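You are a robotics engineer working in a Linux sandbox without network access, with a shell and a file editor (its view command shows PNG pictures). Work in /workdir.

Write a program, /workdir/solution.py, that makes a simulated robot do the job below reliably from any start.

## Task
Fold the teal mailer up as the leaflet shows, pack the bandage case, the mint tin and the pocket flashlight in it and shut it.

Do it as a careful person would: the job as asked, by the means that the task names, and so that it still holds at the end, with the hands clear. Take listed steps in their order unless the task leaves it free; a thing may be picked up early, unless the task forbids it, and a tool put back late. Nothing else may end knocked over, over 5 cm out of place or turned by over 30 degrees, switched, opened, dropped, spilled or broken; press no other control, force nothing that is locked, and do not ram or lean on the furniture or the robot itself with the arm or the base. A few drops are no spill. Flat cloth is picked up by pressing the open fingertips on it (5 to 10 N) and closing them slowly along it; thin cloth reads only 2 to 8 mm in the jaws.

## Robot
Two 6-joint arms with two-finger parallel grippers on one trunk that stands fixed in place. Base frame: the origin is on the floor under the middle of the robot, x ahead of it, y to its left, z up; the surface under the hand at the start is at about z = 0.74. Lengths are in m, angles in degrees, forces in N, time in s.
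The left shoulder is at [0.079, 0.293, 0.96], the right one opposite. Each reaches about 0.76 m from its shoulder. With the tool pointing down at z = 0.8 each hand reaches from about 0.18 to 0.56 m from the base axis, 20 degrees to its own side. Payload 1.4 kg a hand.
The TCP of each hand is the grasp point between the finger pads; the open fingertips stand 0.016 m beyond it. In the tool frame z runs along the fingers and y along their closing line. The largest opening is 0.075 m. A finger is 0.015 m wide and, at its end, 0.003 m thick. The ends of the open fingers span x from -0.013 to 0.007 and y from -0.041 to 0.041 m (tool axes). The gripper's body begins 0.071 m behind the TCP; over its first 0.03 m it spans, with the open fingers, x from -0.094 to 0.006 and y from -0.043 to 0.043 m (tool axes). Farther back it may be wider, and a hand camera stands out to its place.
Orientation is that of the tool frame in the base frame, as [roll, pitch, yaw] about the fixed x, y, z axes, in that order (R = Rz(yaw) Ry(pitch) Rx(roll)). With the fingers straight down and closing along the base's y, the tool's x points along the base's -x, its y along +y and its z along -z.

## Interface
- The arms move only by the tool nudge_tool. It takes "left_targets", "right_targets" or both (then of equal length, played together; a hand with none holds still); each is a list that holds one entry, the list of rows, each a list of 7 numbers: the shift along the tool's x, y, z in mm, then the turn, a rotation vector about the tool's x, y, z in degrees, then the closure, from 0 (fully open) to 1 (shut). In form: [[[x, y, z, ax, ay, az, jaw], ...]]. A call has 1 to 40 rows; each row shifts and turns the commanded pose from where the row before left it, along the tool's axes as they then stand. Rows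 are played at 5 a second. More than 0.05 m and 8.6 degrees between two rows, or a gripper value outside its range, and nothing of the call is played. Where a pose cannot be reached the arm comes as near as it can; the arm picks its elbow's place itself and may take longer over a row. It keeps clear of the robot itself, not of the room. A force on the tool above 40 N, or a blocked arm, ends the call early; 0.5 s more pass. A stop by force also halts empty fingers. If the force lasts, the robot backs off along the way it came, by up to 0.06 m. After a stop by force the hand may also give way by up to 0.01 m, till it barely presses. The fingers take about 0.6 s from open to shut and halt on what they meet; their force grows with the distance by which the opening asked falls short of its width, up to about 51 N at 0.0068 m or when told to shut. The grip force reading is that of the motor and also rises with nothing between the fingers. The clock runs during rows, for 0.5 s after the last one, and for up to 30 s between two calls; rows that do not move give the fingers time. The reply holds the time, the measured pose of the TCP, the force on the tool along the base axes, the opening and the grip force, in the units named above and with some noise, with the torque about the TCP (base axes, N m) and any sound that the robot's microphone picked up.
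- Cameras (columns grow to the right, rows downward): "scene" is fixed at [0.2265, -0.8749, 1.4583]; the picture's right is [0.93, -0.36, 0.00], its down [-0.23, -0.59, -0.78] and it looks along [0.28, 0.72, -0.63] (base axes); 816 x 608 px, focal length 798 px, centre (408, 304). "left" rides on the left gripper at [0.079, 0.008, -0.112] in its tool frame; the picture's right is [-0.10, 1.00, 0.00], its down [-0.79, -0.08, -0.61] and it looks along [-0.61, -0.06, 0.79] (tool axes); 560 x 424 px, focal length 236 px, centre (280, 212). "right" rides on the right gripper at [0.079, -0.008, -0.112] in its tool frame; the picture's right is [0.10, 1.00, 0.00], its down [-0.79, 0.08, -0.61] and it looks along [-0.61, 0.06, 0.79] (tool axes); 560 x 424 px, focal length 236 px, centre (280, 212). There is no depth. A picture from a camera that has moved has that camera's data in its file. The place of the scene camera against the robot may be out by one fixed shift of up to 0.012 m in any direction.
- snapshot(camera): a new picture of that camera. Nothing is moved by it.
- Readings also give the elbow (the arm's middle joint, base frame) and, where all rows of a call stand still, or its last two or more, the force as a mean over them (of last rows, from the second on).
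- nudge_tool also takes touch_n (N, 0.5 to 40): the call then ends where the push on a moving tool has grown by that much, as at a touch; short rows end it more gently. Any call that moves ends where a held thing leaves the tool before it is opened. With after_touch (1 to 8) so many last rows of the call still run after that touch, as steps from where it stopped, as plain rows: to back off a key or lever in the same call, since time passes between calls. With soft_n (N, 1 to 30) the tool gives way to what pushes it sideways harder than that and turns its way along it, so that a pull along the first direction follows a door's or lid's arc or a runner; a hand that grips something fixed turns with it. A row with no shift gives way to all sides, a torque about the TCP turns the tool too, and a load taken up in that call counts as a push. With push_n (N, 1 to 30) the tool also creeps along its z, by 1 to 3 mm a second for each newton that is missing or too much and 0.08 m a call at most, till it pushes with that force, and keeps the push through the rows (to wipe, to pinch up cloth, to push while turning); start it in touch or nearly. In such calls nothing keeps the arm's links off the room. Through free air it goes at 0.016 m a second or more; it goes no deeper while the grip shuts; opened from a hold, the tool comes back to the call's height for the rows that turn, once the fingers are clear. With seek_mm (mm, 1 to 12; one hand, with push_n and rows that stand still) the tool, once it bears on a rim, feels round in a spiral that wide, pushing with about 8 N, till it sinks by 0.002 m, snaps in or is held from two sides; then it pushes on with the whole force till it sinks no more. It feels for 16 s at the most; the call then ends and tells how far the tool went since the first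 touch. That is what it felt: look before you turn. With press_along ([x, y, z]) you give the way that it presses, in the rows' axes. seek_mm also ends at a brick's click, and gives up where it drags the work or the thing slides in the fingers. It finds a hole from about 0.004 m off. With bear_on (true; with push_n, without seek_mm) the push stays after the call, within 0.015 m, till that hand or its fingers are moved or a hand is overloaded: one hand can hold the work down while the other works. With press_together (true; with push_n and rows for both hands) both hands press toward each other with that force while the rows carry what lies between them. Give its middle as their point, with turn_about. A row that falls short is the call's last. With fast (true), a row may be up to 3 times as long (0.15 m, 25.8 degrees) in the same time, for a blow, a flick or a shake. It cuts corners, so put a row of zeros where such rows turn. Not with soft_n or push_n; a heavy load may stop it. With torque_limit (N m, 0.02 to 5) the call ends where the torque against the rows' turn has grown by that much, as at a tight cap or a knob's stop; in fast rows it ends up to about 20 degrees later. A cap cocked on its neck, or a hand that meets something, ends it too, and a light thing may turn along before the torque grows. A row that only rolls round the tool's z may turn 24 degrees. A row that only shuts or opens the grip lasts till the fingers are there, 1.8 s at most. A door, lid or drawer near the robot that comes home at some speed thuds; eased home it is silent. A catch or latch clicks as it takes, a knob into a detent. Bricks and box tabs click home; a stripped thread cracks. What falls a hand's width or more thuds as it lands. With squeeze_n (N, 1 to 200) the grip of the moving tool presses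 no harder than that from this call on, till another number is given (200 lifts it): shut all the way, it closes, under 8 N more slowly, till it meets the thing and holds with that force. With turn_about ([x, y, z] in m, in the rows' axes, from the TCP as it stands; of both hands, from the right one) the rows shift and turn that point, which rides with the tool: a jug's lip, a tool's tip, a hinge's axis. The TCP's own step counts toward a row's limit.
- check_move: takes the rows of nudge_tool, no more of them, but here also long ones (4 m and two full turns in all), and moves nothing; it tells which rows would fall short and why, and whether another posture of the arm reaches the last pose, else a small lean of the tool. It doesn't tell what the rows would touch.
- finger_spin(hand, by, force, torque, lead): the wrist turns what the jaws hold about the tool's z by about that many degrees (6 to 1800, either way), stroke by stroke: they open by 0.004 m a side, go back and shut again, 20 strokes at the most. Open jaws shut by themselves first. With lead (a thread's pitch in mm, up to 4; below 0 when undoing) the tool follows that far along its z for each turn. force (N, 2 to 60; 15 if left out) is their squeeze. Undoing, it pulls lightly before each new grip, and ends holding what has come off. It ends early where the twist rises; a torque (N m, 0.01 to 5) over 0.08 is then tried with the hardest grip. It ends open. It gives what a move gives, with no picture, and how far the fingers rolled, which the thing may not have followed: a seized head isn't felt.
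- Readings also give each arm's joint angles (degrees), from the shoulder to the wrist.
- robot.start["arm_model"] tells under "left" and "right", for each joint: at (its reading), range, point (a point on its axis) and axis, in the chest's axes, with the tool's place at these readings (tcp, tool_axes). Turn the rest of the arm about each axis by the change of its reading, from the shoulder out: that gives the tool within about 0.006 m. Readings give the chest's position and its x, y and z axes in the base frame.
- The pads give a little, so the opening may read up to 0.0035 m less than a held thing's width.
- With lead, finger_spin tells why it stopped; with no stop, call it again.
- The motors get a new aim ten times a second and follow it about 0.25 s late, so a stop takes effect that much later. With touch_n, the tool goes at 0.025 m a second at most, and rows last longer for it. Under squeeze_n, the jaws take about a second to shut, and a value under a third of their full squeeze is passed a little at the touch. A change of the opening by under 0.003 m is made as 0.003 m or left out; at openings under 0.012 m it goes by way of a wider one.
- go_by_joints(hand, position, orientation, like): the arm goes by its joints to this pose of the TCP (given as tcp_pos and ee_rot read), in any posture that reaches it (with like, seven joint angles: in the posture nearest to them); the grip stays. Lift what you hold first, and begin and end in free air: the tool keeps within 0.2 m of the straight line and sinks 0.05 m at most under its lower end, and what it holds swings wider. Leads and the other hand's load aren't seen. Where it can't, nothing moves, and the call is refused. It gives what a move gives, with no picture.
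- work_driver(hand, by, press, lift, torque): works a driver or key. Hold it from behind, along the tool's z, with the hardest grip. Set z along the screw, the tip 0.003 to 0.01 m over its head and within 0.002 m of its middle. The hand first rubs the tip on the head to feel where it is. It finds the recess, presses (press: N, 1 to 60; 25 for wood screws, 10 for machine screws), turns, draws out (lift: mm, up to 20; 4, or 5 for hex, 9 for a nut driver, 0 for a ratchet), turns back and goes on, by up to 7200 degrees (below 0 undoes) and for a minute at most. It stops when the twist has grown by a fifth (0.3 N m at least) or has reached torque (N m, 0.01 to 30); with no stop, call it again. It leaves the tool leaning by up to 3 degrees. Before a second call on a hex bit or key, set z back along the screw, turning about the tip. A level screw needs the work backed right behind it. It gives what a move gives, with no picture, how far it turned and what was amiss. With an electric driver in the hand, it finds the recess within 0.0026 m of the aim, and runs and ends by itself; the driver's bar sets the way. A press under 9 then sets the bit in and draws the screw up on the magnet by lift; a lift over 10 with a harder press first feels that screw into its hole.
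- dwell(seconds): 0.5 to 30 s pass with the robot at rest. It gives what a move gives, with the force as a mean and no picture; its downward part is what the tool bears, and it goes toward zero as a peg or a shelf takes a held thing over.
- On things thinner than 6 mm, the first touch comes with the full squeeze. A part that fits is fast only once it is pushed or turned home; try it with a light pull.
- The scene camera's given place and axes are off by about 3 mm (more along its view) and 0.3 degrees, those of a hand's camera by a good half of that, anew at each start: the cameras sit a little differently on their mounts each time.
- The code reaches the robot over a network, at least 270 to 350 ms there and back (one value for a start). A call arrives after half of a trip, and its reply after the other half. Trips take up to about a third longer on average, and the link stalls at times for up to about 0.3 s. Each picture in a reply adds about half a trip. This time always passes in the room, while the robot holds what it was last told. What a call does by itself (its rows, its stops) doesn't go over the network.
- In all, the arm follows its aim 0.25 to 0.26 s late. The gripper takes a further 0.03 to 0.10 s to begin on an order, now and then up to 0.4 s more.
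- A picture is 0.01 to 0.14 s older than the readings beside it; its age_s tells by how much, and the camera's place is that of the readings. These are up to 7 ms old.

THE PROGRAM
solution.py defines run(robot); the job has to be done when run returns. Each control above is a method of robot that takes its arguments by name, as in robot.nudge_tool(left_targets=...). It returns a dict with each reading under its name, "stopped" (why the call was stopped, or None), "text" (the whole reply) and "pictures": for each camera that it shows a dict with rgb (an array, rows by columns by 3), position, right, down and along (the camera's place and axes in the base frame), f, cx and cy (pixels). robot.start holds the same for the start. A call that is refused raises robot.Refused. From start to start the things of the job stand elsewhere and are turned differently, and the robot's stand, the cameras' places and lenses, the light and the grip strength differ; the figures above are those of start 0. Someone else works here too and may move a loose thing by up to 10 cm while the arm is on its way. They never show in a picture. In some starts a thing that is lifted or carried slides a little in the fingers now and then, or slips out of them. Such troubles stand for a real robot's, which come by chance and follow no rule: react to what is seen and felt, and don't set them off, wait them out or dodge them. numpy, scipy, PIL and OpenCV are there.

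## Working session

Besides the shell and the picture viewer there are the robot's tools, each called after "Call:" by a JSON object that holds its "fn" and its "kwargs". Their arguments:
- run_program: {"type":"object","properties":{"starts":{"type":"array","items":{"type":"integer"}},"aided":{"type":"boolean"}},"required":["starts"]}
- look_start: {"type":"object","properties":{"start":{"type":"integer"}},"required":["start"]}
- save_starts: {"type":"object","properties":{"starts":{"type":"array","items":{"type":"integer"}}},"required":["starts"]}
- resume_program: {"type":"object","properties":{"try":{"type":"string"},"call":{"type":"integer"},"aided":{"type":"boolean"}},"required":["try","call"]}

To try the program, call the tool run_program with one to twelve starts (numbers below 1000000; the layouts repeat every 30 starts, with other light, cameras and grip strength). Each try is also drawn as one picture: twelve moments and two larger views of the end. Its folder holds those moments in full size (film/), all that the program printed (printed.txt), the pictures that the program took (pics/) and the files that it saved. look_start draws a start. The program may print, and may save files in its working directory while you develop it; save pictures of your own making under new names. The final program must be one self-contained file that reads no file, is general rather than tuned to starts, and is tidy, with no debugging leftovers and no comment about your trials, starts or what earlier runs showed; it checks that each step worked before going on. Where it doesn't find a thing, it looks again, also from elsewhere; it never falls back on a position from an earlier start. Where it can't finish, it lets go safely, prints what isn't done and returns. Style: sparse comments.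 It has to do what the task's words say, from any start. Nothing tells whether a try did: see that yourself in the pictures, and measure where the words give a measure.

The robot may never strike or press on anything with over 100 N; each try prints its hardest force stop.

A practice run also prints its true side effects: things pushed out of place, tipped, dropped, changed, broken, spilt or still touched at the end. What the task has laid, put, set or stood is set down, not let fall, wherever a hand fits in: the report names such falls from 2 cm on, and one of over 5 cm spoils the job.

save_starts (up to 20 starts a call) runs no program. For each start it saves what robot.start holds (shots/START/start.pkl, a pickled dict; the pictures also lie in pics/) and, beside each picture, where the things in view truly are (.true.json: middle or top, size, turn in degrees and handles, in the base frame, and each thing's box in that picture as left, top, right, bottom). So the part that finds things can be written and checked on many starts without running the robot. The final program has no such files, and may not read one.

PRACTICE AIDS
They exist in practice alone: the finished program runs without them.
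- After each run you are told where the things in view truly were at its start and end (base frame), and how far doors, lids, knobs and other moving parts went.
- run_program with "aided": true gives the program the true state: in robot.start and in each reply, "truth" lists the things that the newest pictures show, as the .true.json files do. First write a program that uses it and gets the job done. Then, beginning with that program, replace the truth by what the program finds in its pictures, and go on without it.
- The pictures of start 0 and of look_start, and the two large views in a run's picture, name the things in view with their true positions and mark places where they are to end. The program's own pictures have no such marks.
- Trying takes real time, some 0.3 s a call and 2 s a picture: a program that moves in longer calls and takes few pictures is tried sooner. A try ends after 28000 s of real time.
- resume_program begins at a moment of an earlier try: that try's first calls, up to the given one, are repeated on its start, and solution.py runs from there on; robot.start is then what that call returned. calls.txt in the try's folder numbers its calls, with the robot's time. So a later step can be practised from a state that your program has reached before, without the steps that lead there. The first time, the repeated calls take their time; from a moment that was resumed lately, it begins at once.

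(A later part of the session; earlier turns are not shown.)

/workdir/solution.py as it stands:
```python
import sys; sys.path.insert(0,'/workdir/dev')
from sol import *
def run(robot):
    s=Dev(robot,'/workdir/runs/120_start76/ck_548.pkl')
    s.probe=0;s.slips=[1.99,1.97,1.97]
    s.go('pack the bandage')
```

```bash
cd /workdir; cat src/d_fold.py
```

```text
CLOSING_POSE=V(405,20,-90);WING_POSE={'right':V(418,0,-102),'left':V(418,0,-78)}
def lean(forward=0,inward=0):
    """Direction of the fingers, tipped toward the lid and toward the box's middle."""
    return unit([-np.tan(np.radians(inward)),np.tan(np.radians(forward)),-1])
def turned(a): return V(-sind(a),cosd(a),0)
def on_tuck(lid,tuck,off=0): return lid_corner(lid)+44*swung(lid+tuck)+(CARD/2+off)*swung(lid+tuck-90)
class Flap:
    """A flat panel as one finger raises it, in the plane square to its crease."""
    def __init__(s,bot,h,name,crease,outward,length,plate,skew,stiffness):
        s.bot,s.h,s.name,s.length,s.plate,s.skew,s.stiffness=bot,h,name,length,plate,V(*skew),stiffness
        s.crease,s.outward=V(*crease,0),V(*outward,0)
    def at(s,r,z,F=(0,0),tilt=.22,jaw=0,swing=0):
        return s.bot.at(s.h,s.crease+s.outward*r+UP*z,s.skew-UP-s.outward*tilt,turned(s.plate+swing),jaw,s.outward,s.outward*F[0]+UP*F[1])
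    def finger(s):
        d=s.bot.tip_in_box(s.h)*V(SIDE[s.h],1,1)-s.crease;d=V(d@s.outward,d[2]);return norm(d),heading(d)
class Folder(Bot):
    """The folds. Each is written for the right hand, in the box's frame."""
    pressed=False
    def park(s,*hands):
        ways={}
        for h in hands or HANDS:
            rest=Goal((330,s.box()[1]-230*SIDE[h],TABLE+180),Rz(20*SIDE[h])@DOWN,1);now=s.goal(h).slack()
            ways[h]=[now.but(UP*max(0,TABLE+130-now.p[2])),rest.but(jaw=now.jaw),rest]
        s.move(ways,step=45)
        for h in ways: s.anchor(h)
    def back_off(s,h):
        """Take the load off, let go and back away along the fingers."""
        now=Goal(*s.true(h),s.goal(h).jaw);free=now.but(jaw=max(0,1-(s.opening(h)+40)/75));s.held.pop(h,None)
        s.move({h:[now,free,free,free,free]+[free.but(70*unit(2*UP-now.R[:,2]))]*bool(now.p[2]<TABLE+200)},step=15,squeeze_n=40)
    def hold(s,h,x,y,force,plate=20,forward=5,inward=25):
        def over(z,F=0): return s.at(h,(x,y,CARD+z),lean(forward,inward),turned(plate),F=-F*UP)
        s.held[h]=over(0,force);s.move({h:[over(88),over(14),over(6),over(2),over(0),s.held[h]]})
    def release(s,h,up=90):
        now=s.goal(h).slack();s.held.pop(h,None);return [now,now.but(UP*up)]
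    def work(s,h,way,**options):
        """One hand works while the other, pressing the card down, takes up half of its sideways push."""
        if OTHER[h] not in s.held: return s.move({h:way},**options)
        held=s.held[OTHER[h]];working,holding=[],[]
        for goal in way:
            F=goal.F*V(1,1,0);line=unit((held.tip()-goal.tip())*V(1,1,0))
            if F@line>.75*norm(F)>0: F=F+.7*(line*(F@F)/(F@line)-F)
            working.append(goal.but(F=F+goal.F*UP));holding.append(held.but(F=held.F*UP-F/2))
        s.move({h:working,OTHER[h]:holding},**options)
    def follow(s,h,way,tolerance=7,limit=22,**options):
        """Along a way on which the card resists, making up for the lag as it shows."""
        extra=np.zeros(3)
        for i in range(0,len(way),2):
            part=way[i:i+2]
            for _ in range(3):
                s.work(h,[goal.but(F=goal.F+extra) for goal in part],hold=1,**options);lag=s.lag(h);part=part[-1:]
                s.log('  follow',s.tip_in_box(h),lag@Rz(s.box()[2]),s.opening(h),s.ang())
                extra=extra*.8+.15*lag;extra*=min(1,4/(norm(extra)+1e-9))
                if norm(lag)<tolerance: break
            if norm(lag)>limit: raise Trouble('the card is stuck')
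    def lift(s,flap,top=65,thrust=(6,6,4.5,2.7,2.7,2.7),rock=0):
        """Press a finger pad against the panel's edge and take it up by friction."""
        h,L,P=flap.h,flap.length,flap.at;push=thrust[0]
        def on_edge(a): return P(*(ray(a)*(L-2)-V(0,1)),ray(a+90)*(flap.stiffness+.5)*min(a/12,1)-ray(a)*np.interp(a,(0,15,30,50,65,80),thrust),.22-rock*max(0,a-10)/70)
        for _ in range(3):
            s.move({h:[P(L+8,80),P(L+8,12)]},step=45);s.glance(h);s.move({h:[P(L+7,5)]});s.settle(h,2.5)
            s.work(h,[P(L+7,0),P(L+7,0,(0,-5)),P(L+7,0,(0,-5)),P(L,0,(-push,-5))],step=4,hold=2);r,a=flap.finger();s.log('  push',V(r-L,a),s.ang())
            if r>L-14:
                s.work(h,[P(L,0,(-push,-2))]+[on_edge(a) for a in(0,2,4,6,9,12,16,21,27,34,42,50,58,top)],step=50,hold=1);r,a=flap.finger();s.log('  lift',V(r-L,a),s.ang())
            clear=ray(max(a,0)*.45)*L+V(10,12);s.work(h,[s.goal(h).slack(),P(*clear),P(clear[0],85)]);s.doubt('box',(3,3,1.5));s.doubt(flap.name,6,max(0,.5*(a-12)))
            s.glance(h,flap.name)
            if s.angle(flap.name)>11: return
        raise Trouble(f'the {flap.name} could not be lifted')
    def sweep(s,flap,rest,flat,press,swing=0,seconds=1):
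        """Reach under a raised panel and lay it over flat, so that it springs back to upright."""
        h,L,P,k=flap.h,flap.length,flap.at,flap.stiffness;r=L-19;angles=[a for a in(80,94,108,126,144,162) if a<flat-10];rest=min(rest,55);depth=min(19,L*sind(rest)-3)
        def under(u,load=1):
            a=rest+(66-rest)*u;F=ray(a+90)*1.15*min(1,.3+4*u)-ray(a)*(1.25-u)
            return P(*(ray(a)*(L-3)-ray(66)*(depth+(16-depth)*u*u)),F*k*load,.45,.45)
        def over(a,f=1): return P(*(ray(a)*r+V(0,(a-90)/45*CARD)),ray(a+90)*f*k*(1.1+a/250),.45-max(0,a-90)/300,.45,swing*np.clip((a-90)/45,0,1))
        def outside(z,gap=8): return P(L*cosd(rest)+gap,z,tilt=.45,jaw=.45)
        s.move({h:[outside(110,20),outside(L*sind(rest)+8,12)]},step=45);s.glance(h);s.move({h:[outside(max(4,L*sind(rest)-17))]},step=5)
        s.work(h,[under(0,0),under(0)]+[under(u) for u in np.arange(1,11)/10],step=15,hold=1);s.log('  under',V(*flap.finger()),s.lag(h),s.ang())
        down=over(flat).but(F=unit(over(flat).F)*press).but((over(flat).tip()-P(0,0).tip())*press/200)
        s.work(h,[over(a) for a in angles]+[down],step=15);s.call('dwell',seconds=seconds);s.log('  flat',V(*flap.finger()),s.ang())
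        s.work(h,[over(a,(a-90)/120) for a in(162,144,126,108)]+[P(0,r,tilt=.45,jaw=.45),P(20,L+25,tilt=.45,jaw=.45)],step=25);s.doubt('box',(3,3,1.5))
    def pry(s,h):
        """One fingertip holds the base down; the other, in the notch, grips the front wall's edge and turns it up."""
        def P(wall,tilt,gap,F=0,share=1,out=(0,0),jaw=None):
            edge=V(-61.5,CARD/2)+V(-cosd(wall),sind(wall))*61.8-V(sind(wall),cosd(wall))*CARD/2+out
            goal=s.at(h,(1.5,*edge),(0,-sind(wall+tilt),-cosd(wall+tilt)),(-1,0,0),1-gap/75,(0,-1,0))
            return Goal(goal.p,goal.R,jaw or goal.jaw,-F*UP,goal.point*V(1,2*share-1,1))
        def near(*out,F=0): return P(0,-6,75,F,out=out)
        top=max([21]+[a for a in range(24,43,3) if s.margin(h,P(a,-2,60))>2])
        s.move({h:[near(-4,90),near(-4,14)]},step=45);s.glance(h);s.move({h:[near(-6,7)]});s.settle(h,1.5,3)
        s.move({h:[near(-6,1),near(-4,0,F=3),near(-2,0,F=8)]},step=4,hold=1)
        def rocked(u,gap): return P(0,8*u-6,gap,8+8*min(1,2*u),max(0,1-u))
        for u in np.arange(.4,.9,.12):
            s.move({h:[rocked(0,s.opening(h))]*2+[rocked(0,68)]*3+[rocked(u,68)]*3+[rocked(u,54)]},hold=4,squeeze_n=9);gap=s.opening(h)+1;s.log('  pry',u,gap,s.tip_in_box(h),s.ang())
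            if gap>58: break
        else: raise Trouble('missed the edge of the front wall')
        s.move({h:[P(a,-2,gap,16,-.25,jaw=.5) for a in np.linspace(max(2,8*u-3),top,12)]},hold=1);s.call('dwell',seconds=12);s.log('  pried',top,s.opening(h),s.lag(h),s.ang())
        if s.opening(h)<42: raise Trouble('the front wall slipped')
        free=P(top,-2,gap,4,0).but(jaw=0);s.move({h:[free,free,free.slack(),free.slack().but(UP*30),P(10,0,75,out=(0,70))]},squeeze_n=50)
        s.doubt('front',2,.58*(top-12));s.doubt('box',(6,3,1.5));s.park(h);s.look(*CAMERAS,creases=['front'])
    def fold_front(s):
        h='left' if s.box()[1]>15 else 'right'
        if s.angle('front')<5: s.pry(h)
        s.check('pried');s.hold(OTHER[h],5,37,17,plate=55,inward=36,forward=-8)
        s.sweep(Flap(s,h,'front',(42,-61.5),(0,-1),70.5,90,(-.3,0,0),3.5),s.angle('front'),165,25,25,20);s.move({OTHER[h]:s.release(OTHER[h])});s.doubt('front',5,90)
        for h in HANDS: s.doubt(h+' front ear',8,-40)
    def fold_back_ear(s,h):
        flap=Flap(s,h,h+' back ear',(99.8,92),(1,0),58.2,0,(0,.15,0),1.2);s.hold(OTHER[h],45,35,15)
        if s.angle(h+' back ear')<12: s.lift(flap)
        s.sweep(flap,s.angle(h+' back ear'),180,6);s.move({OTHER[h]:s.release(OTHER[h])});s.doubt(h+' back ear',5,92)
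    def fold_front_ear(s,h):
        """Pinch the standing ear and roll the wrist until it lies against the front wall."""
        ear=h+' front ear';s.hold(OTHER[h],56,26,12,forward=-5,inward=28)
        def P(b,v=50,jaw=1,wall=None):
            a=wall or min(s.angle('front'),88 if b>0 else 99);up,inward=V(0,-cosd(a),sind(a)),V(0,sind(a),cosd(a))
            def along(b): return V(cosd(b),0,0)+inward*sind(b)
            return s.at(h,V(99.8,-61.5,CARD/2)+up*v+along(b)*37,-up,along(max(b,10)),jaw)
        s.move({h:[P(s.angle(ear),130,.2),P(s.angle(ear),90,.2)]},step=45);s.glance(h,ear);b=s.angle(ear);first=max(b,8)
        s.move({h:[P(b,85,.2),P(b,52,.2),P((b+first-8)/2,50,.6),P(first,50,.7),P(first)]},hold=2,squeeze_n=200);s.log('  pinched',s.opening(h),s.ang())
        if not 1<s.opening(h)<4.5: raise Trouble('missed the ear')
        way=[P(b) for b in np.arange(176,first,-8)[::-1]];s.move({h:way[:-3]},turn=8.2)
        with suppress(Trouble): s.move({h:way[-3:]},turn=8.2,resumes=0)
        s.call('dwell',seconds=15);s.log('  swept',s.opening(h),s.ang())
        s.move({h:[P(b) for b in range(160,95,-8)]+[P(95,wall=93),P(95,wall=93),P(95,wall=89),P(93,50,.7,89),P(92,110,.7,89)]},turn=8.2)
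        s.move({OTHER[h]:s.release(OTHER[h])});s.doubt(ear,5,90);s.doubt('front',3);s.doubt('box',(3,3,1.5))
    def curl_side(s,h):
        """Lift the side strip by its end, with a thrust that bends the last crease and spares the top one."""
        s.hold(OTHER[h],10,5,15);s.lift(Flap(s,h,h+' inner',(177,5),(1,0),74,0,(0,.2,0),1.9),71,(7,10,11,9,6,4.5),.4)
        s.move({OTHER[h]:s.release(OTHER[h])});s.doubt(h+' top',1.5);s.doubt(h+' outer',3)
    def on_ear(s,h,wall,lag,ear,jaw=1,out=0,F=(0,0,0)):
        """The fingers on both faces of a back ear, with the tool's tilt lag degrees behind the back wall's."""
        v=V(0,cosd(wall),sind(wall));u=V(cosd(ear),0,0)+V(0,-sind(wall),cosd(wall))*sind(ear);d=u*cosd(lag)+v*sind(lag)
        return s.at(h,V(99.8,61.5,CARD/2)+v*np.interp(lag,(0,50),(34,37))+u*np.interp(lag,(0,50),(27,35))+d*out,-d,v,jaw,F=F)
    def take_ear(s,h,lag):
        def P(jaw,out=0,lag=lag): return s.on_ear(h,s.angle('back'),lag,s.angle(h+' back ear'),jaw,out)
        near=P(.42,38,lag-4).but(UP*24);s.move({h:[near.but(UP*50),near]},step=40);s.glance(h)
        s.move({h:[P(.42,35),P(.42)]});s.settle(h);s.move({h:[P(1)]},hold=3,squeeze_n=200);s.log('  pinch',s.lag(h),s.opening(h),s.ang())
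        if not 1<s.opening(h)<4.5: raise Trouble('missed the ear')
    def leave_ear(s,h):
        now=s.goal(h).slack();s.held.pop(h,None)
        s.move({h:[now,now.but(jaw=.55),now.but(jaw=.55),now.but(UP*12-20*now.R[:,2],.55),now.but(UP*45-30*now.R[:,2],.55)]});s.doubt(h+' back ear',2)
    def swing_back(s,h,lag,top,ear):
        walls,ears=np.linspace(s.angle('back'),top,7),np.interp(range(7),(0,3),(s.angle(h+' back ear'),ear))
        s.move({h:[s.on_ear(h,wall,lag,e,F=-3*UP) for wall,e in zip(walls,ears)]},hold=1,turn=5,carrying=True);s.log('  swung',s.lag(h),s.ang())
        s.x[AT['box'][:2]]-=s.lag(h)[:2];s.doubt('box',(3,3,2));s.doubt('back',3,top);s.doubt(h+' back ear',3,ear)
    def slide(s,target,grips):
        """Slide the box to a pose by what the hands hold; grips gives their goals at the box's present pose."""
        start,shift,ways=s.box(),-s.off(target),[]
        for u in np.linspace(0,1,5): s.x[AT['box']]=start+shift*u;ways.append(grips())
        s.move({h:[goals[h] for goals in ways] for h in ways[0]},step=20,turn=4,hold=1);s.doubt('box',(5,5,3))
    def raise_back(s):
        """The hands take turns at the back ears; the left one ends holding the wall upright."""
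        if s.angle('back')<38: s.take_ear('left',-7);s.swing_back('left',-7,50,76);s.take_ear('right',45);s.leave_ear('left')
        else: s.take_ear('right',45)
        s.swing_back('right',45,92,s.angle('right back ear'));s.take_ear('left',50)
        s.slide(CLOSING_POSE,lambda:{h:s.on_ear(h,s.angle('back'),lag,s.angle(h+' back ear'),F=-2*UP) for h,lag in zip(HANDS,(50,45))});s.leave_ear('right')
        s.hold_back(85)
    def turn_ear_in(s,h):
        """Let go of the ear and nudge it inward: one that stands out over the side strip would keep that down."""
        loose=s.goal(h).but(jaw=.8);s.move({h:[loose,loose,loose.slack()]+[s.on_ear(h,89,50,ear,.8) for ear in(112,112,94)]});s.log('  ear',s.lag(h),s.ang())
        s.leave_ear(h);s.doubt(h+' back ear',2,94)
    def hold_back(s,wall):
        s.held['left']=s.on_ear('left',wall,50,s.angle('left back ear'),F=-9*UP);s.move({'left':[s.held['left']]},hold=1);s.doubt('back',2,wall+1)
    def roll_way(s,h):
        """One finger leads the side strip up, over the ears and down inside; the other backs the wall."""
        a0,bend0=s.angle(h+' outer'),s.angle(h+' top')+s.angle(h+' inner')
        def P(p,tilt,gap,F=(0,0)): return s.at(h,(p[0],18,p[1]),(-sind(tilt)*cosd(40),sind(40),-cosd(tilt)*cosd(40)),(0,1,0),1-gap/75,(-1,0,0),(F[0],0,F[1]))
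        def between(p,q,F): return P(p,-heading(q-p),norm(q-p),F)
        def face(a,bend,r): return V(103.2,CARD/2)+76*ray(a)+r*ray(a+bend)-3*ray(a+bend+90)
        bent=max(60,bend0+5);edge,low=face(a0,bend0,74),face(a0,bent,23);rise=[]
        come=[P((200,150),20,10),P(edge+(25,60),35,8),P(edge+(22,10),45,8),P((max(edge[0],low[0])+10,low[1]),45,8)]
        for u in np.linspace(0,1,9):
            a,bend=a0+(90-a0)*u,bent+(66-bent)*u;p,F=face(a,bend,23+29*u*u),ray(a+bend+75)*2
            rise.append(P(p,45,8+55*min(1,1.4*u),F) if u<1 else between(p,V(105,60),F))
        inside=((178,52,57,4),(195,51,48,6),(210,49,40,7),(225,47,33,8),(240,46,29,8),(255,45,26,7))
        return come,rise,[between(V(99,73+3*(a<200))+ray(a)*r-ray(a+90)*3,V(104.5,z),(-3,-F)) for a,r,z,F in inside]
    def roll_side(s,h):
        high,near=s.roll_way(h)[0][:2];s.move({h:[s.goal(h).but(UP*50),high]},step=40);s.anchor(h);s.move({h:[near]},step=40);s.glance(h);come,rise,inside=s.roll_way(h)
        s.move({h:come[2:]},step=20)
        s.follow(h,rise,step=12,tolerance=12)
        s.follow(h,inside,limit=38,step=12,squeeze_n=6);s.log('  in',s.lag(h),s.opening(h),s.ang())
    def seat(s,h):
        """Pinch the rolled wall, ease the grip so that the tabs stay over their slots, and press with the palm."""
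        def P(gap,F=0): return s.at(h,(100,-36,79+2*(F==0)),lean(40),(0,1,0),1-gap/75,F=-F*UP,depth=-71)
        s.clicks=0;s.move({h:[P(0).but(UP*11)]},hold=3,squeeze_n=9)
        for F in(14,19,24):
            s.move({h:[P(0,F)]},hold=3);s.log('  pinched',F,s.tip_in_box(h),s.tab(h))
            if s.opening(h)<10: break
        if not 6<s.opening(h)<13: raise Trouble('the side is not rolled in')
        for gap in(9.5,9.8,9.2,10.1)*4:
            s.move({h:[P(13)]},hold=1,squeeze_n=25);s.move({h:[P(gap)]},hold=2);s.log('  gap',gap,s.tab(h))
            if s.last[h+'_gripper_force']>32: continue
            s.move({h:[P(gap,25)]},hold=6);press=25+np.clip(28-s.force(h)[2],-4,6)
            if s.clicks<2: s.call('dwell',seconds=5)
            s.log('  press',s.tab(h));s.move({h:[P(14,press)]},hold=8);s.log('  open',s.tab(h))
            if s.clicks>=2: break
        else: raise Trouble('the tabs did not click')
        s.held[h]=P(0,11);s.move({h:[s.held[h]]},squeeze_n=25);s.doubt('front',1.5,89)
        for crease in('outer','top','inner','front ear','back ear'): s.doubt(f'{h} {crease}',1,90)
    def leave_wall(s,h):
        now=s.goal(h).slack();s.held.pop(h,None);free=now.but(jaw=.55)
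        return [now,now,free,free,free.but(Rz(s.box()[2])@V(0,-.15,1)*(TABLE+125-free.p[2]))]
    def close_side(s,h):
        for _ in range(3):
            try:
                s.roll_side(h)
                if h=='right': s.hold_back(90)
                s.check('rolled');return s.seat(h)
            except Trouble as trouble: s.log('TROUBLE',str(trouble)[:50],s.ang());s.back_off(h)
            if h=='right': s.hold_back(85)
            for crease,rest in(('outer',42),('top',8),('inner',68)): s.doubt(f'{h} {crease}',10,rest)
            s.park(h);s.glance(h,h+' outer',h+' inner')
        raise Trouble(f'the {h} side would not close')
    def close_sides(s):
        s.raise_back();s.check('raised');s.close_side('right');s.turn_ear_in('left');s.check('right');s.close_side('left')
        s.move({h:[s.goal(h).but(jaw=.55)]*2+[goal.but(jaw=.55) for goal in s.leave_wall(h)[2:]] for h in HANDS})
        s.doubt('back',1,89.5);s.doubt('front',1,89.5);s.doubt('box',(4,4,2))
    def on_wall(s,h,jaw=1,up=0,F=(0,0,0)): return s.at(h,(100,-27,56+up),lean(42),(0,1,0),jaw,F=F)
    def take_wall(s,h):
        s.move({h:[s.on_wall(h,.5,110),s.on_wall(h,.5,60)]},step=45);s.glance(h)
        s.move({h:[s.on_wall(h,.5,35),s.on_wall(h,.5)]});s.settle(h,2.5);s.move({h:[s.on_wall(h)]},hold=2,squeeze_n=40);s.log('  wall',s.opening(h),s.lag(h),s.ang())
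        if not 5<s.opening(h)<16: raise Trouble('missed the side wall')
    def carry(s,h,target):
        """Slide the box by the wall that the hand holds."""
        start=s.box();shift=-s.off(target);pull=V(*shift[:2],0)@Rz(start[2]);pull*=V(SIDE[h],1,1)*2/(norm(pull)+5);way=[]
        for u in np.linspace(0,1,5): s.x[AT['box']]=start+shift*u;way.append(s.on_wall(h,F=pull*(u<1)))
        s.move({h:way},step=20,turn=4,hold=1);s.doubt('box',(6,6,3));s.look('scene',h)
        s.held[h]=s.on_wall(h,F=-10*UP);s.move({h:[s.held[h]]})
    def lid_angle(s): return s.angle('lid')+s.angle('back')-90
    def wing_way(s,h):
        """A level hand pushes the wing round and pinches it flat against the lid."""
        Y=61.5-53*sind(s.lid_angle())
        def P(x,y,gap,F=(0,0),z=125): return s.at(h,(x,y,z),(-cosd(20),0,-sind(20)),UP,1-gap/75,(0,-1,0),(*F,0))
        def behind(b):
            normal,load,ahead=ray(90-b),min(1,b/15),max(0,cosd(b));p=V(92.2,Y-9*load*ahead)+45*ray(-b)+normal*(1.3+3*ahead)
            return P(*p,np.interp(b,(0,60),(12,55)) if b<110 else Y+np.interp(b,(110,140),(8,1.3))-p[1],-normal*V(3,3*(b<100))*load)
        come=[P(180,Y+22,12,z=180),P(155,Y+22,12),P(137,Y+16,12),behind(0)]
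        leave=[behind(150),behind(135),P(72,Y-45,56),P(150,Y-45,56),P(175,Y-45,56,z=190)]
        return come,[behind(b) for b in range(15,166,15)]+[P(48,Y-3.7,0)],leave
    def fold_wing(s,h):
        g=OTHER[h];s.take_wall(g);s.carry(g,WING_POSE[h])
        s.move({h:[s.goal(h).but(UP*30),s.wing_way(h)[0][0]]},step=45);s.glance(h);come,push,leave=s.wing_way(h)
        s.move({h:come[1:]});s.follow(h,push[:8],step=15)
        s.work(h,push[8:],hold=3,step=15,squeeze_n=30);s.log('  flat',s.opening(h),s.ang());s.work(h,leave);s.doubt(h+' wing',4,92);s.doubt('lid',4)
        s.park(h);s.move({g:s.leave_wall(g)})
    def backed(s,h,step):
        """While one hand does a step, the other's fingertips stand behind the box so that it can't slide away."""
        g=OTHER[h]
        def P(x,gap,z,F=0): return s.at(g,(x,67.5+gap,z),lean(0,45),F=-F*UP)
        s.move({g:[P(190,20,130),P(150,16,60)]},step=45);s.glance(g);s.move({g:[P(65,14,16),P(65,4,9)]});s.settle(g,2)
        s.move({g:[P(65,3,z) for z in(5,2,0)]+[P(65,3,0,6)]},hold=1);s.log('  stop',s.tip_in_box(g),s.force(g),s.ang())
        way=[P(65,3,0),P(65,8,10),P(100,16,25),P(190,20,130)]
        try: step(h)
        finally: s.move({g:way})
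    def crease_tuck(s,h):
        """Pinch the tuck and swing it forward; then the upper finger pushes it on, toward the lid's crease."""
        def P(lid,tuck,jaw=1,out=0,tilt=None,load=0,finger=None):
            along=swung(lid+tuck if tilt is None else tilt);tip=lid_corner(lid)+44*swung(lid+tuck)+out*along
            return s.at(h,(35,*tip),(0,*-along),(-1,0,0),jaw,finger,V(0,1.2,-4.4)*load)
        def near(out): return P(s.lid_angle(),s.angle('tuck'),.3,out,max(30,s.lid_angle()+s.angle('tuck')))
        s.move({h:[s.goal(h).but(UP*40),near(50).but(Rz(s.box()[2])@V(130*SIDE[h],-60,0)),near(50)]},step=45);s.glance(h,'lid')
        s.move({h:[near(25),near(0)]});s.settle(h,2.5)
        lid,tuck=s.lid_angle(),s.angle('tuck');bend=max(0,30-lid-tuck);start=V(lid+.2*bend,tuck+.8*bend)
        s.move({h:[P(*start,.75),P(*start)]},hold=3,squeeze_n=200);s.log('  pinch',s.opening(h),s.ang())
        if not 1<s.opening(h)<4.5: raise Trouble('missed the tuck')
        s.move({h:[P(*a,load=min(.7,i/4)) for i,a in enumerate(np.linspace(start,(4,82),7))]},hold=1,turn=6);s.log('  swung',s.lag(h),s.opening(h),s.ang())
        def push(tuck,load=1,jaw=.45,out=0): return P(4,tuck,jaw,out,84,load,UP)
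        s.move({h:[push(82,.9,.85),push(84,1,.7),push(90)]},hold=1);s.log('  open',s.lag(h),s.ang())
        s.follow(h,[push(tuck) for tuck in(97,104,110,116)],step=12)
        s.move({h:[push(105,.6),push(80,.2),push(50,0),push(50,0,out=50)]},step=15);s.doubt('tuck',6,58);s.doubt('lid',5,0);s.doubt('box',(4,4,2))
    def on_lid(s,h,p,tilt,gap,F=(0,0),finger=-1): return s.at(h,(10,*p),lean(tilt),(-1,0,0),1-gap/75,(0,finger,0),(0,*F))
    def take_lid(s,h):
        """One finger bends the tuck under and brings the lid forward; the other closes lightly on the lid."""
        def P(lid,tuck,gap=75,load=0,off=0):
            p=on_tuck(lid,tuck,off);F=np.linalg.solve([(-z,y) for y,z in(p-lid_corner(lid),p-HINGE)],(200,170))
            return s.on_lid(h,p,np.interp(p[1],(150,205),(14,30)),gap,F*load)
        def above(off): return P(s.lid_angle(),s.angle('tuck'),off=off)
        s.come_over(h,lambda:above(45));lid,tuck=s.lid_angle(),s.angle('tuck');end=max(26,lid);s.move({h:[above(45),above(8)]})
        s.follow(h,[P(lid+(end-lid)*u*u,tuck+(112-tuck)*u,np.interp(u,(.7,1),(75,54)),u**.7) for u in np.arange(1,7)/6],step=12,tolerance=5)
        s.move({h:[P(end,112,44,.6).but(jaw=1)]},hold=5,squeeze_n=4);s.log('  lid',s.tip_in_box(h),s.opening(h),s.ang());s.doubt('tuck',5,60)
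        if not 28<s.opening(h)<53: raise Trouble('missed the lid')
        return end
    def come_over(s,h,goal):
        s.move({h:[goal().but(Rz(s.box()[2])@V(150*SIDE[h],-40,0)),goal()]},step=45);s.glance(h,'lid')
    def at_lid(s,h,lid,F=0,tilt=14,gap=75,r=95,up=0): return s.on_lid(h,HINGE+r*swung(lid-1)+V(0,up),tilt,gap,(0,-F),1)
    def tuck_in(s,h):
        """Swing the lid down and let the tuck out against the inside of the front wall."""
        first=s.take_lid(h);r=norm(on_tuck(26,112)+(s.opening(h)+44)/2*ray(14)-HINGE)
        for lid in(a for a in(36,46,54,59,63,67,71) if a>first):
            s.move({h:[s.at_lid(h,lid,2.5,lid-12,s.opening(h),r).but(jaw=1)]},turn=5);s.log('  down',s.lag(h),s.opening(h),s.ang())
            if s.opening(h)<15 and lid<59: raise Trouble('the lid slipped')
            if s.opening(h)<25 or heading(s.tip_in_box(h)[1:]-HINGE)>154.5: break
        gap=s.opening(h);s.move({h:[s.at_lid(h,67,3,tilt,gap+more,r) for tilt,more in((44,4),(32,8),(16,14))]},turn=5,squeeze_n=20);s.log('  out',s.tip_in_box(h),s.lag(h),s.opening(h),s.ang())
    def shut_lid(s,h):
        s.pressed=False
        if s.lid_angle()<58: s.tuck_in(h)
        else: s.come_over(h,lambda:s.at_lid(h,66,up=50));s.move({h:[s.at_lid(h,66,up=15),s.at_lid(h,66)]},step=10)
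        s.move({h:[s.at_lid(h,lid,F) for lid,F in((70,4),(80,6),(90,8),(90,12))]},step=6,hold=4);s.log('  home',s.tip_in_box(h),s.force(h),s.ang())
        s.pressed=s.tip_in_box(h)[2]<75;s.move({h:[s.at_lid(h,90,up=up) for up in(0,80)]});s.doubt('lid',3,90);s.doubt('tuck',1,90);s.doubt('box',(5,5,3))
    def glance(s,h,*creases):
        before=s.box();s.look('scene',h,creases=creases)
        if s.held and norm((s.box()-before)*V(1,1,2))>30: raise Trouble('the box has moved')
```

```bash
cd /workdir; python3 tmp/final.py; python3 -m pyflakes solution.py 2>&1 | head; python3 -c "import solution; print('ok')"; grep -n -E "open\(|log\(|truth|print\(" solution.py; cp solution.py /tmp/final_124.py
```

```text
2189 lines; 0 too long
python3.13: No module named pyflakes
ok
2187:            print(f'Stopped: {trouble}. Not done:', ', '.join([name] + [later for later, _ in steps]))
2189:    print('The mailer is folded, packed and shut.')
```

Call:
{"fn": "run_program", "kwargs": {"starts": [136,95,115,130,124,112,104,90,92,96,98,91]}}

```text
start 136: the program ran to its end; ended at 906 s after 485 calls; force stops 0; side effects: none; picture: runs/124_start136/film.png
truly, at the start (base frame, m): teal mailer middle [0.285, 0.002, 0.741], turned -113.0 degrees; bandage case middle [0.529, 0.183, 0.748], turned -178.0 degrees; teal mailer inside top [0.289, 0.001, 0.743], turned -113.0 degrees; mint tin middle [0.514, 0.372, 0.748], turned 134.0 degrees; pocket flashlight middle [0.351, -0.283, 0.748], turned -65.0 degrees; teal mailer left wall top middle [0.356, 0.166, 0.741], turned to 0.0 degrees (shut 90.0, open 0.0); teal mailer left inner wall middle [0.371, 0.201, 0.741], turned to 0.0 degrees (shut 90.0, open 0.0); teal mailer left outer wall middle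 [0.34, 0.13, 0.741], turned to 0.0 degrees (shut 90.0, open 0.0); teal mailer right outer wall middle [0.23, -0.125, 0.741], turned to 0.0 degrees (shut 90.0, open 0.0); teal mailer back wall middle [0.374, -0.036, 0.741], turned to -0.0 degrees (shut 90.0, open 0.0); teal mailer left front ear middle [0.248, 0.157, 0.741], turned to -0.0 degrees (shut 90.0, open 0.0); teal mailer right back ear middle [0.323, -0.153, 0.741], turned to 0.0 degrees (shut 90.0, open 0.0); teal mailer front wall middle [0.196, 0.041, 0.741], turned to 0.0 degrees (shut 90.0, open 0.0); teal mailer right wall top middle [0.215, -0.161, 0.741], turned to 0.0 degrees (shut 90.0, open 0.0); teal mailer left back ear middle [0.424, 0.082, 0.741], turned to 0.0 degrees (shut 90.0, open 0.0); teal mailer right front ear middle [0.147, -0.077, 0.741], turned to -0.0 degrees (shut 90.0, open 0.0)
truly, at the end (base frame, m): teal mailer left wall top middle [0.399, 0.078, 0.813], turned to 87.6 degrees (shut 90.0, open 0.0); teal mailer right wall top middle [0.435, -0.119, 0.813], turned to 89.8 degrees (shut 90.0, open 0.0); teal mailer left outer wall middle [0.398, 0.082, 0.777], turned to 89.6 degrees (shut 90.0, open 0.0); teal mailer left lid wing middle [0.402, 0.071, 0.784], turned to 89.5 degrees (shut 90.0, open 0.0); teal mailer left inner wall middle [0.4, 0.075, 0.778], turned to 91.8 degrees (shut 90.0, open 0.0); teal mailer right outer wall middle [0.436, -0.122, 0.777], turned to 89.6 degrees (shut 90.0, open 0.0); teal mailer right lid wing middle [0.435, -0.111, 0.784], turned to 89.2 degrees (shut 90.0, open 0.0); teal mailer right inner wall middle [0.435, -0.115, 0.778], turned to 89.6 degrees (shut 90.0, open 0.0); teal mailer front wall middle [0.356, -0.031, 0.777],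 turned to 89.3 degrees (shut 90.0, open 0.0); teal mailer tuck flap middle [0.359, -0.031, 0.776], turned to 88.5 degrees (shut 90.0, open 0.0); teal mailer lid middle [0.417, -0.02, 0.81], turned to 91.1 degrees (shut 90.0, open 0.0); teal mailer back wall middle [0.477, -0.009, 0.777], turned to 91.1 degrees (shut 90.0, open 0.0); leaflet middle [0.594, -0.408, 0.873], turned -85.0 degrees
truly, parts that move: teal mailer left wall top turns from 90 (shut) to 0 (open) degrees: 0 at the start, -0.6 to 89.6 on the way, 87.6 at the end; teal mailer left inner wall turns from 90 (shut) to 0 (open) degrees: 0 at the start, 0 to 139 on the way, 91.8 at the end; teal mailer left outer wall turns from 90 (shut) to 0 (open) degrees: 0 at the start, -0.3 to 90.6 on the way, 89.6 at the end; teal mailer right outer wall turns from 90 (shut) to 0 (open) degrees: 0 at the start, 0 to 90.5 on the way, 89.6 at the end; teal mailer back wall turns from 90 (shut) to 0 (open) degrees: -0 at the start, -0.1 to 91.6 on the way, 91.1 at the end; teal mailer left front ear turns from 90 (shut) to 0 (open) degrees: -0 at the start, -78.9 to 166.8 on the way, 89.6 at the end; teal mailer right back ear turns from 90 (shut) to 0 (open) degrees: 0 at the start, 0 to 172 on the way, 89.5 at the end; teal mailer front wall turns from 90 (shut) to 0 (open) degrees: 0 at the start, 0 to 161.7 on the way, 89.3 at the end
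The mailer is folded, packed and shut.

start 95: the program ran to its end; ended at 926 s after 496 calls; force stops 0; side effects: none; picture: runs/124_start95/film.png
truly, at the start (base frame, m): teal mailer middle [0.352, 0.007, 0.741], turned -99.0 degrees; bandage case middle [0.259, 0.272, 0.748], turned 116.0 degrees; teal mailer inside top [0.356, 0.006, 0.743], turned -99.0 degrees; mint tin middle [0.608, 0.246, 0.748], turned -155.0 degrees; pocket flashlight middle [0.355, -0.313, 0.748], turned 157.0 degrees; teal mailer left front ear middle [0.278, 0.148, 0.741], turned to -0.0 degrees (shut 90.0, open 0.0); teal mailer left outer wall middle [0.374, 0.144, 0.741], turned to 0.0 degrees (shut 90.0, open 0.0); teal mailer left wall top middle [0.381, 0.182, 0.741], turned to 0.0 degrees (shut 90.0, open 0.0); teal mailer front wall middle [0.257, 0.022, 0.741], turned to 0.0 degrees (shut 90.0, open 0.0); teal mailer left inner wall middle [0.387, 0.22, 0.741], turned to 0.0 degrees (shut 90.0, open 0.0); teal mailer right front ear middle [0.237, -0.104, 0.741], turned to -0.0 degrees (shut 90.0, open 0.0); teal mailer left back ear middle [0.467, 0.117, 0.741], turned to 0.0 degrees (shut 90.0, open 0.0); teal mailer right outer wall middle [0.33, -0.13, 0.741], turned to 0.0 degrees (shut 90.0, open 0.0); teal mailer right wall top middle [0.324, -0.169, 0.741], turned to 0.0 degrees (shut 90.0, open 0.0); teal mailer back wall middle [0.448, -0.009, 0.741], turned to -0.0 degrees (shut 90.0, open 0.0); teal mailer right inner wall middle [0.317, -0.206, 0.741], turned to 0.0 degrees (shut 90.0, open 0.0)
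truly, at the end (base frame, m): teal mailer middle [0.395, -0.005, 0.741], turned -76.0 degrees; pocket flashlight middle [0.417, -0.06, 0.751], turned -163.0 degrees; teal mailer left wall top middle [0.371, 0.093, 0.813], turned to 88.4 degrees (shut 90.0, open 0.0); teal mailer right wall top middle [0.42, -0.102, 0.813], turned to 89.1 degrees (shut 90.0, open 0.0); teal mailer left lid wing middle [0.37, 0.084, 0.795], turned to 89.1 degrees (shut 90.0, open 0.0); teal mailer left outer wall middle [0.37, 0.096, 0.777], turned to 89.6 degrees (shut 90.0, open 0.0); teal mailer right lid wing middle [0.415, -0.095, 0.795], turned to 89.5 degrees (shut 90.0, open 0.0); teal mailer right outer wall middle [0.421, -0.105, 0.777], turned to 89.6 degrees (shut 90.0, open 0.0); teal mailer tuck flap middle [0.339, -0.019, 0.797], turned to 97.5 degrees (shut 90.0, open 0.0); teal mailer front wall middle [0.335, -0.02, 0.777], turned to 89.4 degrees (shut 90.0, open 0.0); teal mailer lid middle [0.396, -0.004, 0.821], turned to 80.9 degrees (shut 90.0, open 0.0); teal mailer back wall middle [0.455, 0.01, 0.777], turned to 90.9 degrees (shut 90.0, open 0.0); leaflet middle [0.637, -0.388, 0.873], turned -82.0 degrees
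truly, parts that move: teal mailer left front ear turns from 90 (shut) to 0 (open) degrees: -0 at the start, -78.9 to 167.1 on the way, 89.6 at the end; teal mailer left outer wall turns from 90 (shut) to 0 (open) degrees: 0 at the start, 0 to 90.5 on the way, 89.6 at the end; teal mailer left wall top turns from 90 (shut) to 0 (open) degrees: 0 at the start, -0.6 to 90.5 on the way, 88.4 at the end; teal mailer front wall turns from 90 (shut) to 0 (open) degrees: 0 at the start, 0 to 161.7 on the way, 89.4 at the end; teal mailer left inner wall turns from 90 (shut) to 0 (open) degrees: 0 at the start, 0 to 138.2 on the way, 91 at the end; teal mailer right front ear turns from 90 (shut) to 0 (open) degrees: -0 at the start, -78.9 to 167.4 on the way, 89.6 at the end; teal mailer left back ear turns from 90 (shut) to 0 (open) degrees: 0 at the start, 0 to 172 on the way, 89.6 at the end; teal mailer right outer wall turns from 90 (shut) to 0 (open) degrees: 0 at the start, 0 to 90.5 on the way, 89.6 at the end
The mailer is folded, packed and shut.

start 115: the program ran to its end; ended at 958 s after 505 calls; force stops 1, the hardest at 40 N; side effects: none; picture: runs/124_start115/film.png
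truly, at the start (base frame, m): teal mailer middle [0.471, 0.13, 0.741], turned -32.0 degrees; bandage case middle [0.335, 0.376, 0.748], turned -39.0 degrees; teal mailer inside top [0.474, 0.133, 0.743], turned -32.0 degrees; mint tin middle [0.501, 0.49, 0.748], turned 14.0 degrees; pocket flashlight middle [0.341, -0.243, 0.748], turned 129.0 degrees; teal mailer left inner wall middle [0.288, 0.244, 0.741], turned to 0.0 degrees (shut 90.0, open 0.0); teal mailer left wall top middle [0.321, 0.224, 0.741], turned to 0.0 degrees (shut 90.0, open 0.0); teal mailer left outer wall middle [0.353, 0.203, 0.741], turned to 0.0 degrees (shut 90.0, open 0.0); teal mailer left back ear middle [0.414, 0.278, 0.741], turned to 0.0 degrees (shut 90.0, open 0.0); teal mailer left front ear middle [0.313, 0.116, 0.741], turned to -0.0 degrees (shut 90.0, open 0.0); teal mailer front wall middle [0.42, 0.048, 0.741], turned to 0.0 degrees (shut 90.0, open 0.0); teal mailer left lid wing middle [0.473, 0.356, 0.741], turned to 0.0 degrees (shut 90.0, open 0.0); teal mailer back wall middle [0.523, 0.212, 0.741], turned to -0.0 degrees (shut 90.0, open 0.0); teal mailer right front ear middle [0.529, -0.019, 0.741], turned to -0.0 degrees (shut 90.0, open 0.0); teal mailer lid middle [0.573, 0.293, 0.741], turned to -0.0 degrees (shut 90.0, open 0.0); teal mailer right outer wall middle [0.589, 0.056, 0.741], turned to 0.0 degrees (shut 90.0, open 0.0)
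truly, at the end (base frame, m): teal mailer left wall top middle [0.387, 0.085, 0.813], turned to 88.8 degrees (shut 90.0, open 0.0); teal mailer right wall top middle [0.426, -0.112, 0.813], turned to 89.2 degrees (shut 90.0, open 0.0); teal mailer left outer wall middle [0.386, 0.088, 0.777], turned to 89.6 degrees (shut 90.0, open 0.0); teal mailer left lid wing middle [0.389, 0.077, 0.784], turned to 89.5 degrees (shut 90.0, open 0.0); teal mailer left inner wall middle [0.387, 0.081, 0.778], turned to 90.6 degrees (shut 90.0, open 0.0); teal mailer right outer wall middle [0.426, -0.115, 0.777], turned to 89.6 degrees (shut 90.0, open 0.0); teal mailer right lid wing middle [0.425, -0.104, 0.784], turned to 89.4 degrees (shut 90.0, open 0.0); teal mailer right inner wall middle [0.425, -0.108, 0.778], turned to 90.2 degrees (shut 90.0, open 0.0); teal mailer front wall middle [0.345, -0.025, 0.777], turned to 89.3 degrees (shut 90.0, open 0.0); teal mailer tuck flap middle [0.348, -0.025, 0.776], turned to 88.5 degrees (shut 90.0, open 0.0); teal mailer lid middle [0.406, -0.013, 0.81], turned to 91.2 degrees (shut 90.0, open 0.0); teal mailer back wall middle [0.466, -0.002, 0.777], turned to 91.0 degrees (shut 90.0, open 0.0); leaflet middle [0.7, -0.332, 0.873], turned -70.0 degrees
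truly, parts that move: teal mailer left inner wall turns from 90 (shut) to 0 (open) degrees: 0 at the start, 0 to 138.8 on the way, 90.6 at the end; teal mailer left wall top turns from 90 (shut) to 0 (open) degrees: 0 at the start, 0 to 90.8 on the way, 88.8 at the end; teal mailer left outer wall turns from 90 (shut) to 0 (open) degrees: 0 at the start, 0 to 90.5 on the way, 89.6 at the end; teal mailer left back ear turns from 90 (shut) to 0 (open) degrees: 0 at the start, 0 to 172 on the way, 89.6 at the end; teal mailer left front ear turns from 90 (shut) to 0 (open) degrees: -0 at the start, -78.9 to 166.6 on the way, 89.6 at the end; teal mailer front wall turns from 90 (shut) to 0 (open) degrees: 0 at the start, -0.1 to 161.6 on the way, 89.3 at the end; teal mailer left lid wing turns from 90 (shut) to 0 (open) degrees: 0 at the start, -3.6 to 172 on the way, 89.5 at the end; teal mailer back wall turns from 90 (shut) to 0 (open) degrees: -0 at the start, -0 to 91.9 on the way, 91 at the end
The mailer is folded, packed and shut.

start 130: the program ran to its end; ended at 955 s after 516 calls; force stops 0; side effects: none; picture: runs/124_start130/film.png
truly, at the start (base frame, m): teal mailer middle [0.427, 0.116, 0.741], turned -111.0 degrees; bandage case middle [0.37, 0.473, 0.748], turned -119.0 degrees; teal mailer inside top [0.431, 0.115, 0.743], turned -111.0 degrees; mint tin middle [0.718, 0.216, 0.748], turned 22.0 degrees; pocket flashlight middle [0.33, -0.221, 0.748], turned -108.0 degrees; teal mailer right front ear middle [0.292, 0.031, 0.741], turned to -0.0 degrees (shut 90.0, open 0.0); teal mailer right inner wall middle [0.35, -0.085, 0.741], turned to 0.0 degrees (shut 90.0, open 0.0); teal mailer right wall top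 middle [0.363, -0.05, 0.741], turned to 0.0 degrees (shut 90.0, open 0.0); teal mailer right outer wall middle [0.377, -0.013, 0.741], turned to 0.0 degrees (shut 90.0, open 0.0); teal mailer left front ear middle [0.384, 0.27, 0.741], turned to -0.0 degrees (shut 90.0, open 0.0); teal mailer front wall middle [0.337, 0.151, 0.741], turned to 0.0 degrees (shut 90.0, open 0.0); teal mailer left outer wall middle [0.477, 0.246, 0.741], turned to 0.0 degrees (shut 90.0, open 0.0); teal mailer left wall top middle [0.491, 0.282, 0.741], turned to 0.0 degrees (shut 90.0, open 0.0); teal mailer left inner wall middle [0.505, 0.318, 0.741], turned to 0.0 degrees (shut 90.0, open 0.0); teal mailer right back ear middle [0.471, -0.037, 0.741], turned to 0.0 degrees (shut 90.0, open 0.0); teal mailer left back ear middle [0.562, 0.201, 0.741], turned to 0.0 degrees (shut 90.0, open 0.0)
truly, at the end (base frame, m): teal mailer left wall top middle [0.381, 0.093, 0.813], turned to 87.7 degrees (shut 90.0, open 0.0); teal mailer right wall top middle [0.431, -0.101, 0.813], turned to 89.7 degrees (shut 90.0, open 0.0); teal mailer left outer wall middle [0.38, 0.097, 0.777], turned to 89.6 degrees (shut 90.0, open 0.0); teal mailer left lid wing middle [0.384, 0.086, 0.784], turned to 89.5 degrees (shut 90.0, open 0.0); teal mailer left inner wall middle [0.382, 0.09, 0.778], turned to 91.7 degrees (shut 90.0, open 0.0); teal mailer right outer wall middle [0.432, -0.104, 0.777], turned to 89.6 degrees (shut 90.0, open 0.0); teal mailer right lid wing middle [0.43, -0.093, 0.784], turned to 89.2 degrees (shut 90.0, open 0.0); teal mailer right inner wall middle [0.431, -0.097, 0.778], turned to 89.8 degrees (shut 90.0, open 0.0); teal mailer front wall middle [0.346, -0.019,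 0.777], turned to 89.3 degrees (shut 90.0, open 0.0); teal mailer tuck flap middle [0.349, -0.018, 0.776], turned to 88.6 degrees (shut 90.0, open 0.0); teal mailer lid middle [0.407, -0.004, 0.81], turned to 91.1 degrees (shut 90.0, open 0.0); teal mailer back wall middle [0.465, 0.012, 0.777], turned to 91.0 degrees (shut 90.0, open 0.0); leaflet middle [0.746, -0.266, 0.873], turned -108.0 degrees
truly, parts that move: teal mailer right front ear turns from 90 (shut) to 0 (open) degrees: -0 at the start, -78.9 to 162.9 on the way, 89.6 at the end; teal mailer right inner wall turns from 90 (shut) to 0 (open) degrees: 0 at the start, 0 to 138.3 on the way, 89.8 at the end; teal mailer right wall top turns from 90 (shut) to 0 (open) degrees: 0 at the start, -0.6 to 91.7 on the way, 89.7 at the end; teal mailer right outer wall turns from 90 (shut) to 0 (open) degrees: 0 at the start, 0 to 90.4 on the way, 89.6 at the end; teal mailer left front ear turns from 90 (shut) to 0 (open) degrees: -0 at the start, -78.9 to 166.2 on the way, 89.6 at the end; teal mailer front wall turns from 90 (shut) to 0 (open) degrees: 0 at the start, 0 to 161.6 on the way, 89.3 at the end; teal mailer left outer wall turns from 90 (shut) to 0 (open) degrees: 0 at the start, 0 to 90.5 on the way, 89.6 at the end; teal mailer left wall top turns from 90 (shut) to 0 (open) degrees: 0 at the start, 0 to 90.6 on the way, 87.7 at the end
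The mailer is folded, packed and shut.

start 124: the program ran to its end; ended at 969 s after 499 calls; force stops 0; side effects: none; picture: runs/124_start124/film.png
truly, at the start (base frame, m): teal mailer middle [0.481, 0.141, 0.741], turned -36.0 degrees; bandage case middle [0.294, 0.435, 0.748], turned 87.0 degrees; teal mailer inside top [0.484, 0.145, 0.743], turned -36.0 degrees; mint tin middle [0.379, 0.452, 0.748], turned 98.0 degrees; pocket flashlight middle [0.297, -0.439, 0.748], turned 20.0 degrees; teal mailer left wall top middle [0.338, 0.246, 0.741], turned to 0.0 degrees (shut 90.0, open 0.0); teal mailer left inner wall middle [0.307, 0.268, 0.741], turned to 0.0 degrees (shut 90.0, open 0.0); teal mailer left outer wall middle [0.369, 0.223, 0.741], turned to 0.0 degrees (shut 90.0, open 0.0); teal mailer left front ear middle [0.322, 0.139, 0.741], turned to -0.0 degrees (shut 90.0, open 0.0); teal mailer left back ear middle [0.434, 0.294, 0.741], turned to 0.0 degrees (shut 90.0, open 0.0); teal mailer front wall middle [0.425, 0.063, 0.741], turned to 0.0 degrees (shut 90.0, open 0.0); teal mailer left lid wing middle [0.499, 0.367, 0.741], turned to 0.0 degrees (shut 90.0, open 0.0); teal mailer back wall middle [0.539, 0.22, 0.741], turned to -0.0 degrees (shut 90.0, open 0.0); teal mailer right front ear middle [0.528, -0.011, 0.741], turned to -0.0 degrees (shut 90.0, open 0.0); teal mailer lid middle [0.595, 0.297, 0.741], turned to -0.0 degrees (shut 90.0, open 0.0); teal mailer right outer wall middle [0.594, 0.06, 0.741], turned to 0.0 degrees (shut 90.0, open 0.0)
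truly, at the end (base frame, m): teal mailer left wall top middle [0.384, 0.092, 0.813], turned to 87.5 degrees (shut 90.0, open 0.0); teal mailer right wall top middle [0.423, -0.105, 0.813], turned to 88.8 degrees (shut 90.0, open 0.0); teal mailer left outer wall middle [0.383, 0.095, 0.777], turned to 89.6 degrees (shut 90.0, open 0.0); teal mailer right outer wall middle [0.424, -0.108, 0.777], turned to 89.6 degrees (shut 90.0, open 0.0); teal mailer left lid wing middle [0.386, 0.084, 0.784], turned to 89.4 degrees (shut 90.0, open 0.0); teal mailer left inner wall middle [0.385, 0.088, 0.778], turned to 92.0 degrees (shut 90.0, open 0.0); teal mailer right lid wing middle [0.422, -0.097, 0.784], turned to 89.4 degrees (shut 90.0, open 0.0); teal mailer right inner wall middle [0.422, -0.101, 0.778], turned to 90.6 degrees (shut 90.0, open 0.0); teal mailer front wall middle [0.343, -0.019, 0.777], turned to 89.3 degrees (shut 90.0, open 0.0); teal mailer tuck flap middle [0.346, -0.018, 0.776], turned to 88.5 degrees (shut 90.0, open 0.0); teal mailer lid middle [0.404, -0.007, 0.81], turned to 91.2 degrees (shut 90.0, open 0.0); teal mailer back wall middle [0.463, 0.005, 0.777], turned to 91.1 degrees (shut 90.0, open 0.0); leaflet middle [0.741, -0.279, 0.873], turned -68.0 degrees
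truly, parts that move: teal mailer left wall top turns from 90 (shut) to 0 (open) degrees: 0 at the start, 0 to 90.1 on the way, 87.5 at the end; teal mailer left inner wall turns from 90 (shut) to 0 (open) degrees: 0 at the start, 0 to 138.5 on the way, 92 at the end; teal mailer left outer wall turns from 90 (shut) to 0 (open) degrees: 0 at the start, 0 to 90.5 on the way, 89.6 at the end; teal mailer left front ear turns from 90 (shut) to 0 (open) degrees: -0 at the start, -56.4 to 163.6 on the way, 89.6 at the end; teal mailer left back ear turns from 90 (shut) to 0 (open) degrees: 0 at the start, 0 to 172 on the way, 89.6 at the end; teal mailer front wall turns from 90 (shut) to 0 (open) degrees: 0 at the start, 0 to 154.4 on the way, 89.3 at the end; teal mailer left lid wing turns from 90 (shut) to 0 (open) degrees: 0 at the start, -3.6 to 172 on the way, 89.4 at the end; teal mailer back wall turns from 90 (shut) to 0 (open) degrees: -0 at the start, -0.1 to 92.2 on the way, 91.1 at the end
The mailer is folded, packed and shut.

start 112: the program ran to its end; ended at 1120 s after 590 calls; force stops 1, the hardest at 40 N; side effects: none; picture: runs/124_start112/film.png
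truly, at the start (base frame, m): teal mailer middle [0.521, 0.108, 0.741], turned 54.0 degrees; bandage case middle [0.412, 0.437, 0.748], turned -167.0 degrees; teal mailer inside top [0.517, 0.11, 0.743], turned 54.0 degrees; mint tin middle [0.603, 0.397, 0.748], turned -55.0 degrees; pocket flashlight middle [0.37, -0.31, 0.748], turned -46.0 degrees; teal mailer tuck flap middle [0.29, 0.273, 0.741], turned to -0.0 degrees (shut 90.0, open 0.0); teal mailer right lid wing middle [0.433, 0.316, 0.741], turned to 0.0 degrees (shut 90.0, open 0.0); teal mailer lid middle [0.364, 0.22, 0.741], turned to -0.0 degrees (shut 90.0, open 0.0); teal mailer left inner wall middle [0.395, -0.068, 0.741], turned to 0.0 degrees (shut 90.0, open 0.0); teal mailer left wall top middle [0.417, -0.037, 0.741], turned to 0.0 degrees (shut 90.0, open 0.0); teal mailer left back ear middle [0.369, 0.06, 0.741], turned to 0.0 degrees (shut 90.0, open 0.0); teal mailer left outer wall middle [0.44, -0.005, 0.741], turned to 0.0 degrees (shut 90.0, open 0.0); teal mailer right back ear middle [0.517, 0.267, 0.741], turned to 0.0 degrees (shut 90.0, open 0.0); teal mailer left lid wing middle [0.295, 0.123, 0.741], turned to 0.0 degrees (shut 90.0, open 0.0); teal mailer back wall middle [0.442, 0.164, 0.741], turned to -0.0 degrees (shut 90.0, open 0.0); teal mailer left front ear middle [0.524, -0.052, 0.741], turned to -0.0 degrees (shut 90.0, open 0.0)
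truly, at the end (base frame, m): teal mailer left wall top middle [0.386, 0.088, 0.813], turned to 88.6 degrees (shut 90.0, open 0.0); teal mailer right wall top middle [0.426, -0.109, 0.813], turned to 88.0 degrees (shut 90.0, open 0.0); teal mailer left outer wall middle [0.386, 0.091, 0.777], turned to 89.6 degrees (shut 90.0, open 0.0); teal mailer left lid wing middle [0.389, 0.08, 0.784], turned to 89.2 degrees (shut 90.0, open 0.0); teal mailer right outer wall middle [0.427, -0.112, 0.777], turned to 89.6 degrees (shut 90.0, open 0.0); teal mailer left inner wall middle [0.387, 0.084, 0.778], turned to 90.8 degrees (shut 90.0, open 0.0); teal mailer right lid wing middle [0.426, -0.101, 0.784], turned to 89.3 degrees (shut 90.0, open 0.0); teal mailer right inner wall middle [0.426, -0.105, 0.778], turned to 91.4 degrees (shut 90.0, open 0.0); teal mailer front wall middle [0.346, -0.023, 0.777], turned to 89.3 degrees (shut 90.0, open 0.0); teal mailer tuck flap middle [0.349, -0.022, 0.776], turned to 88.5 degrees (shut 90.0, open 0.0); teal mailer lid middle [0.407, -0.01, 0.81], turned to 91.1 degrees (shut 90.0, open 0.0); teal mailer back wall middle [0.466, 0.002, 0.777], turned to 91.1 degrees (shut 90.0, open 0.0)
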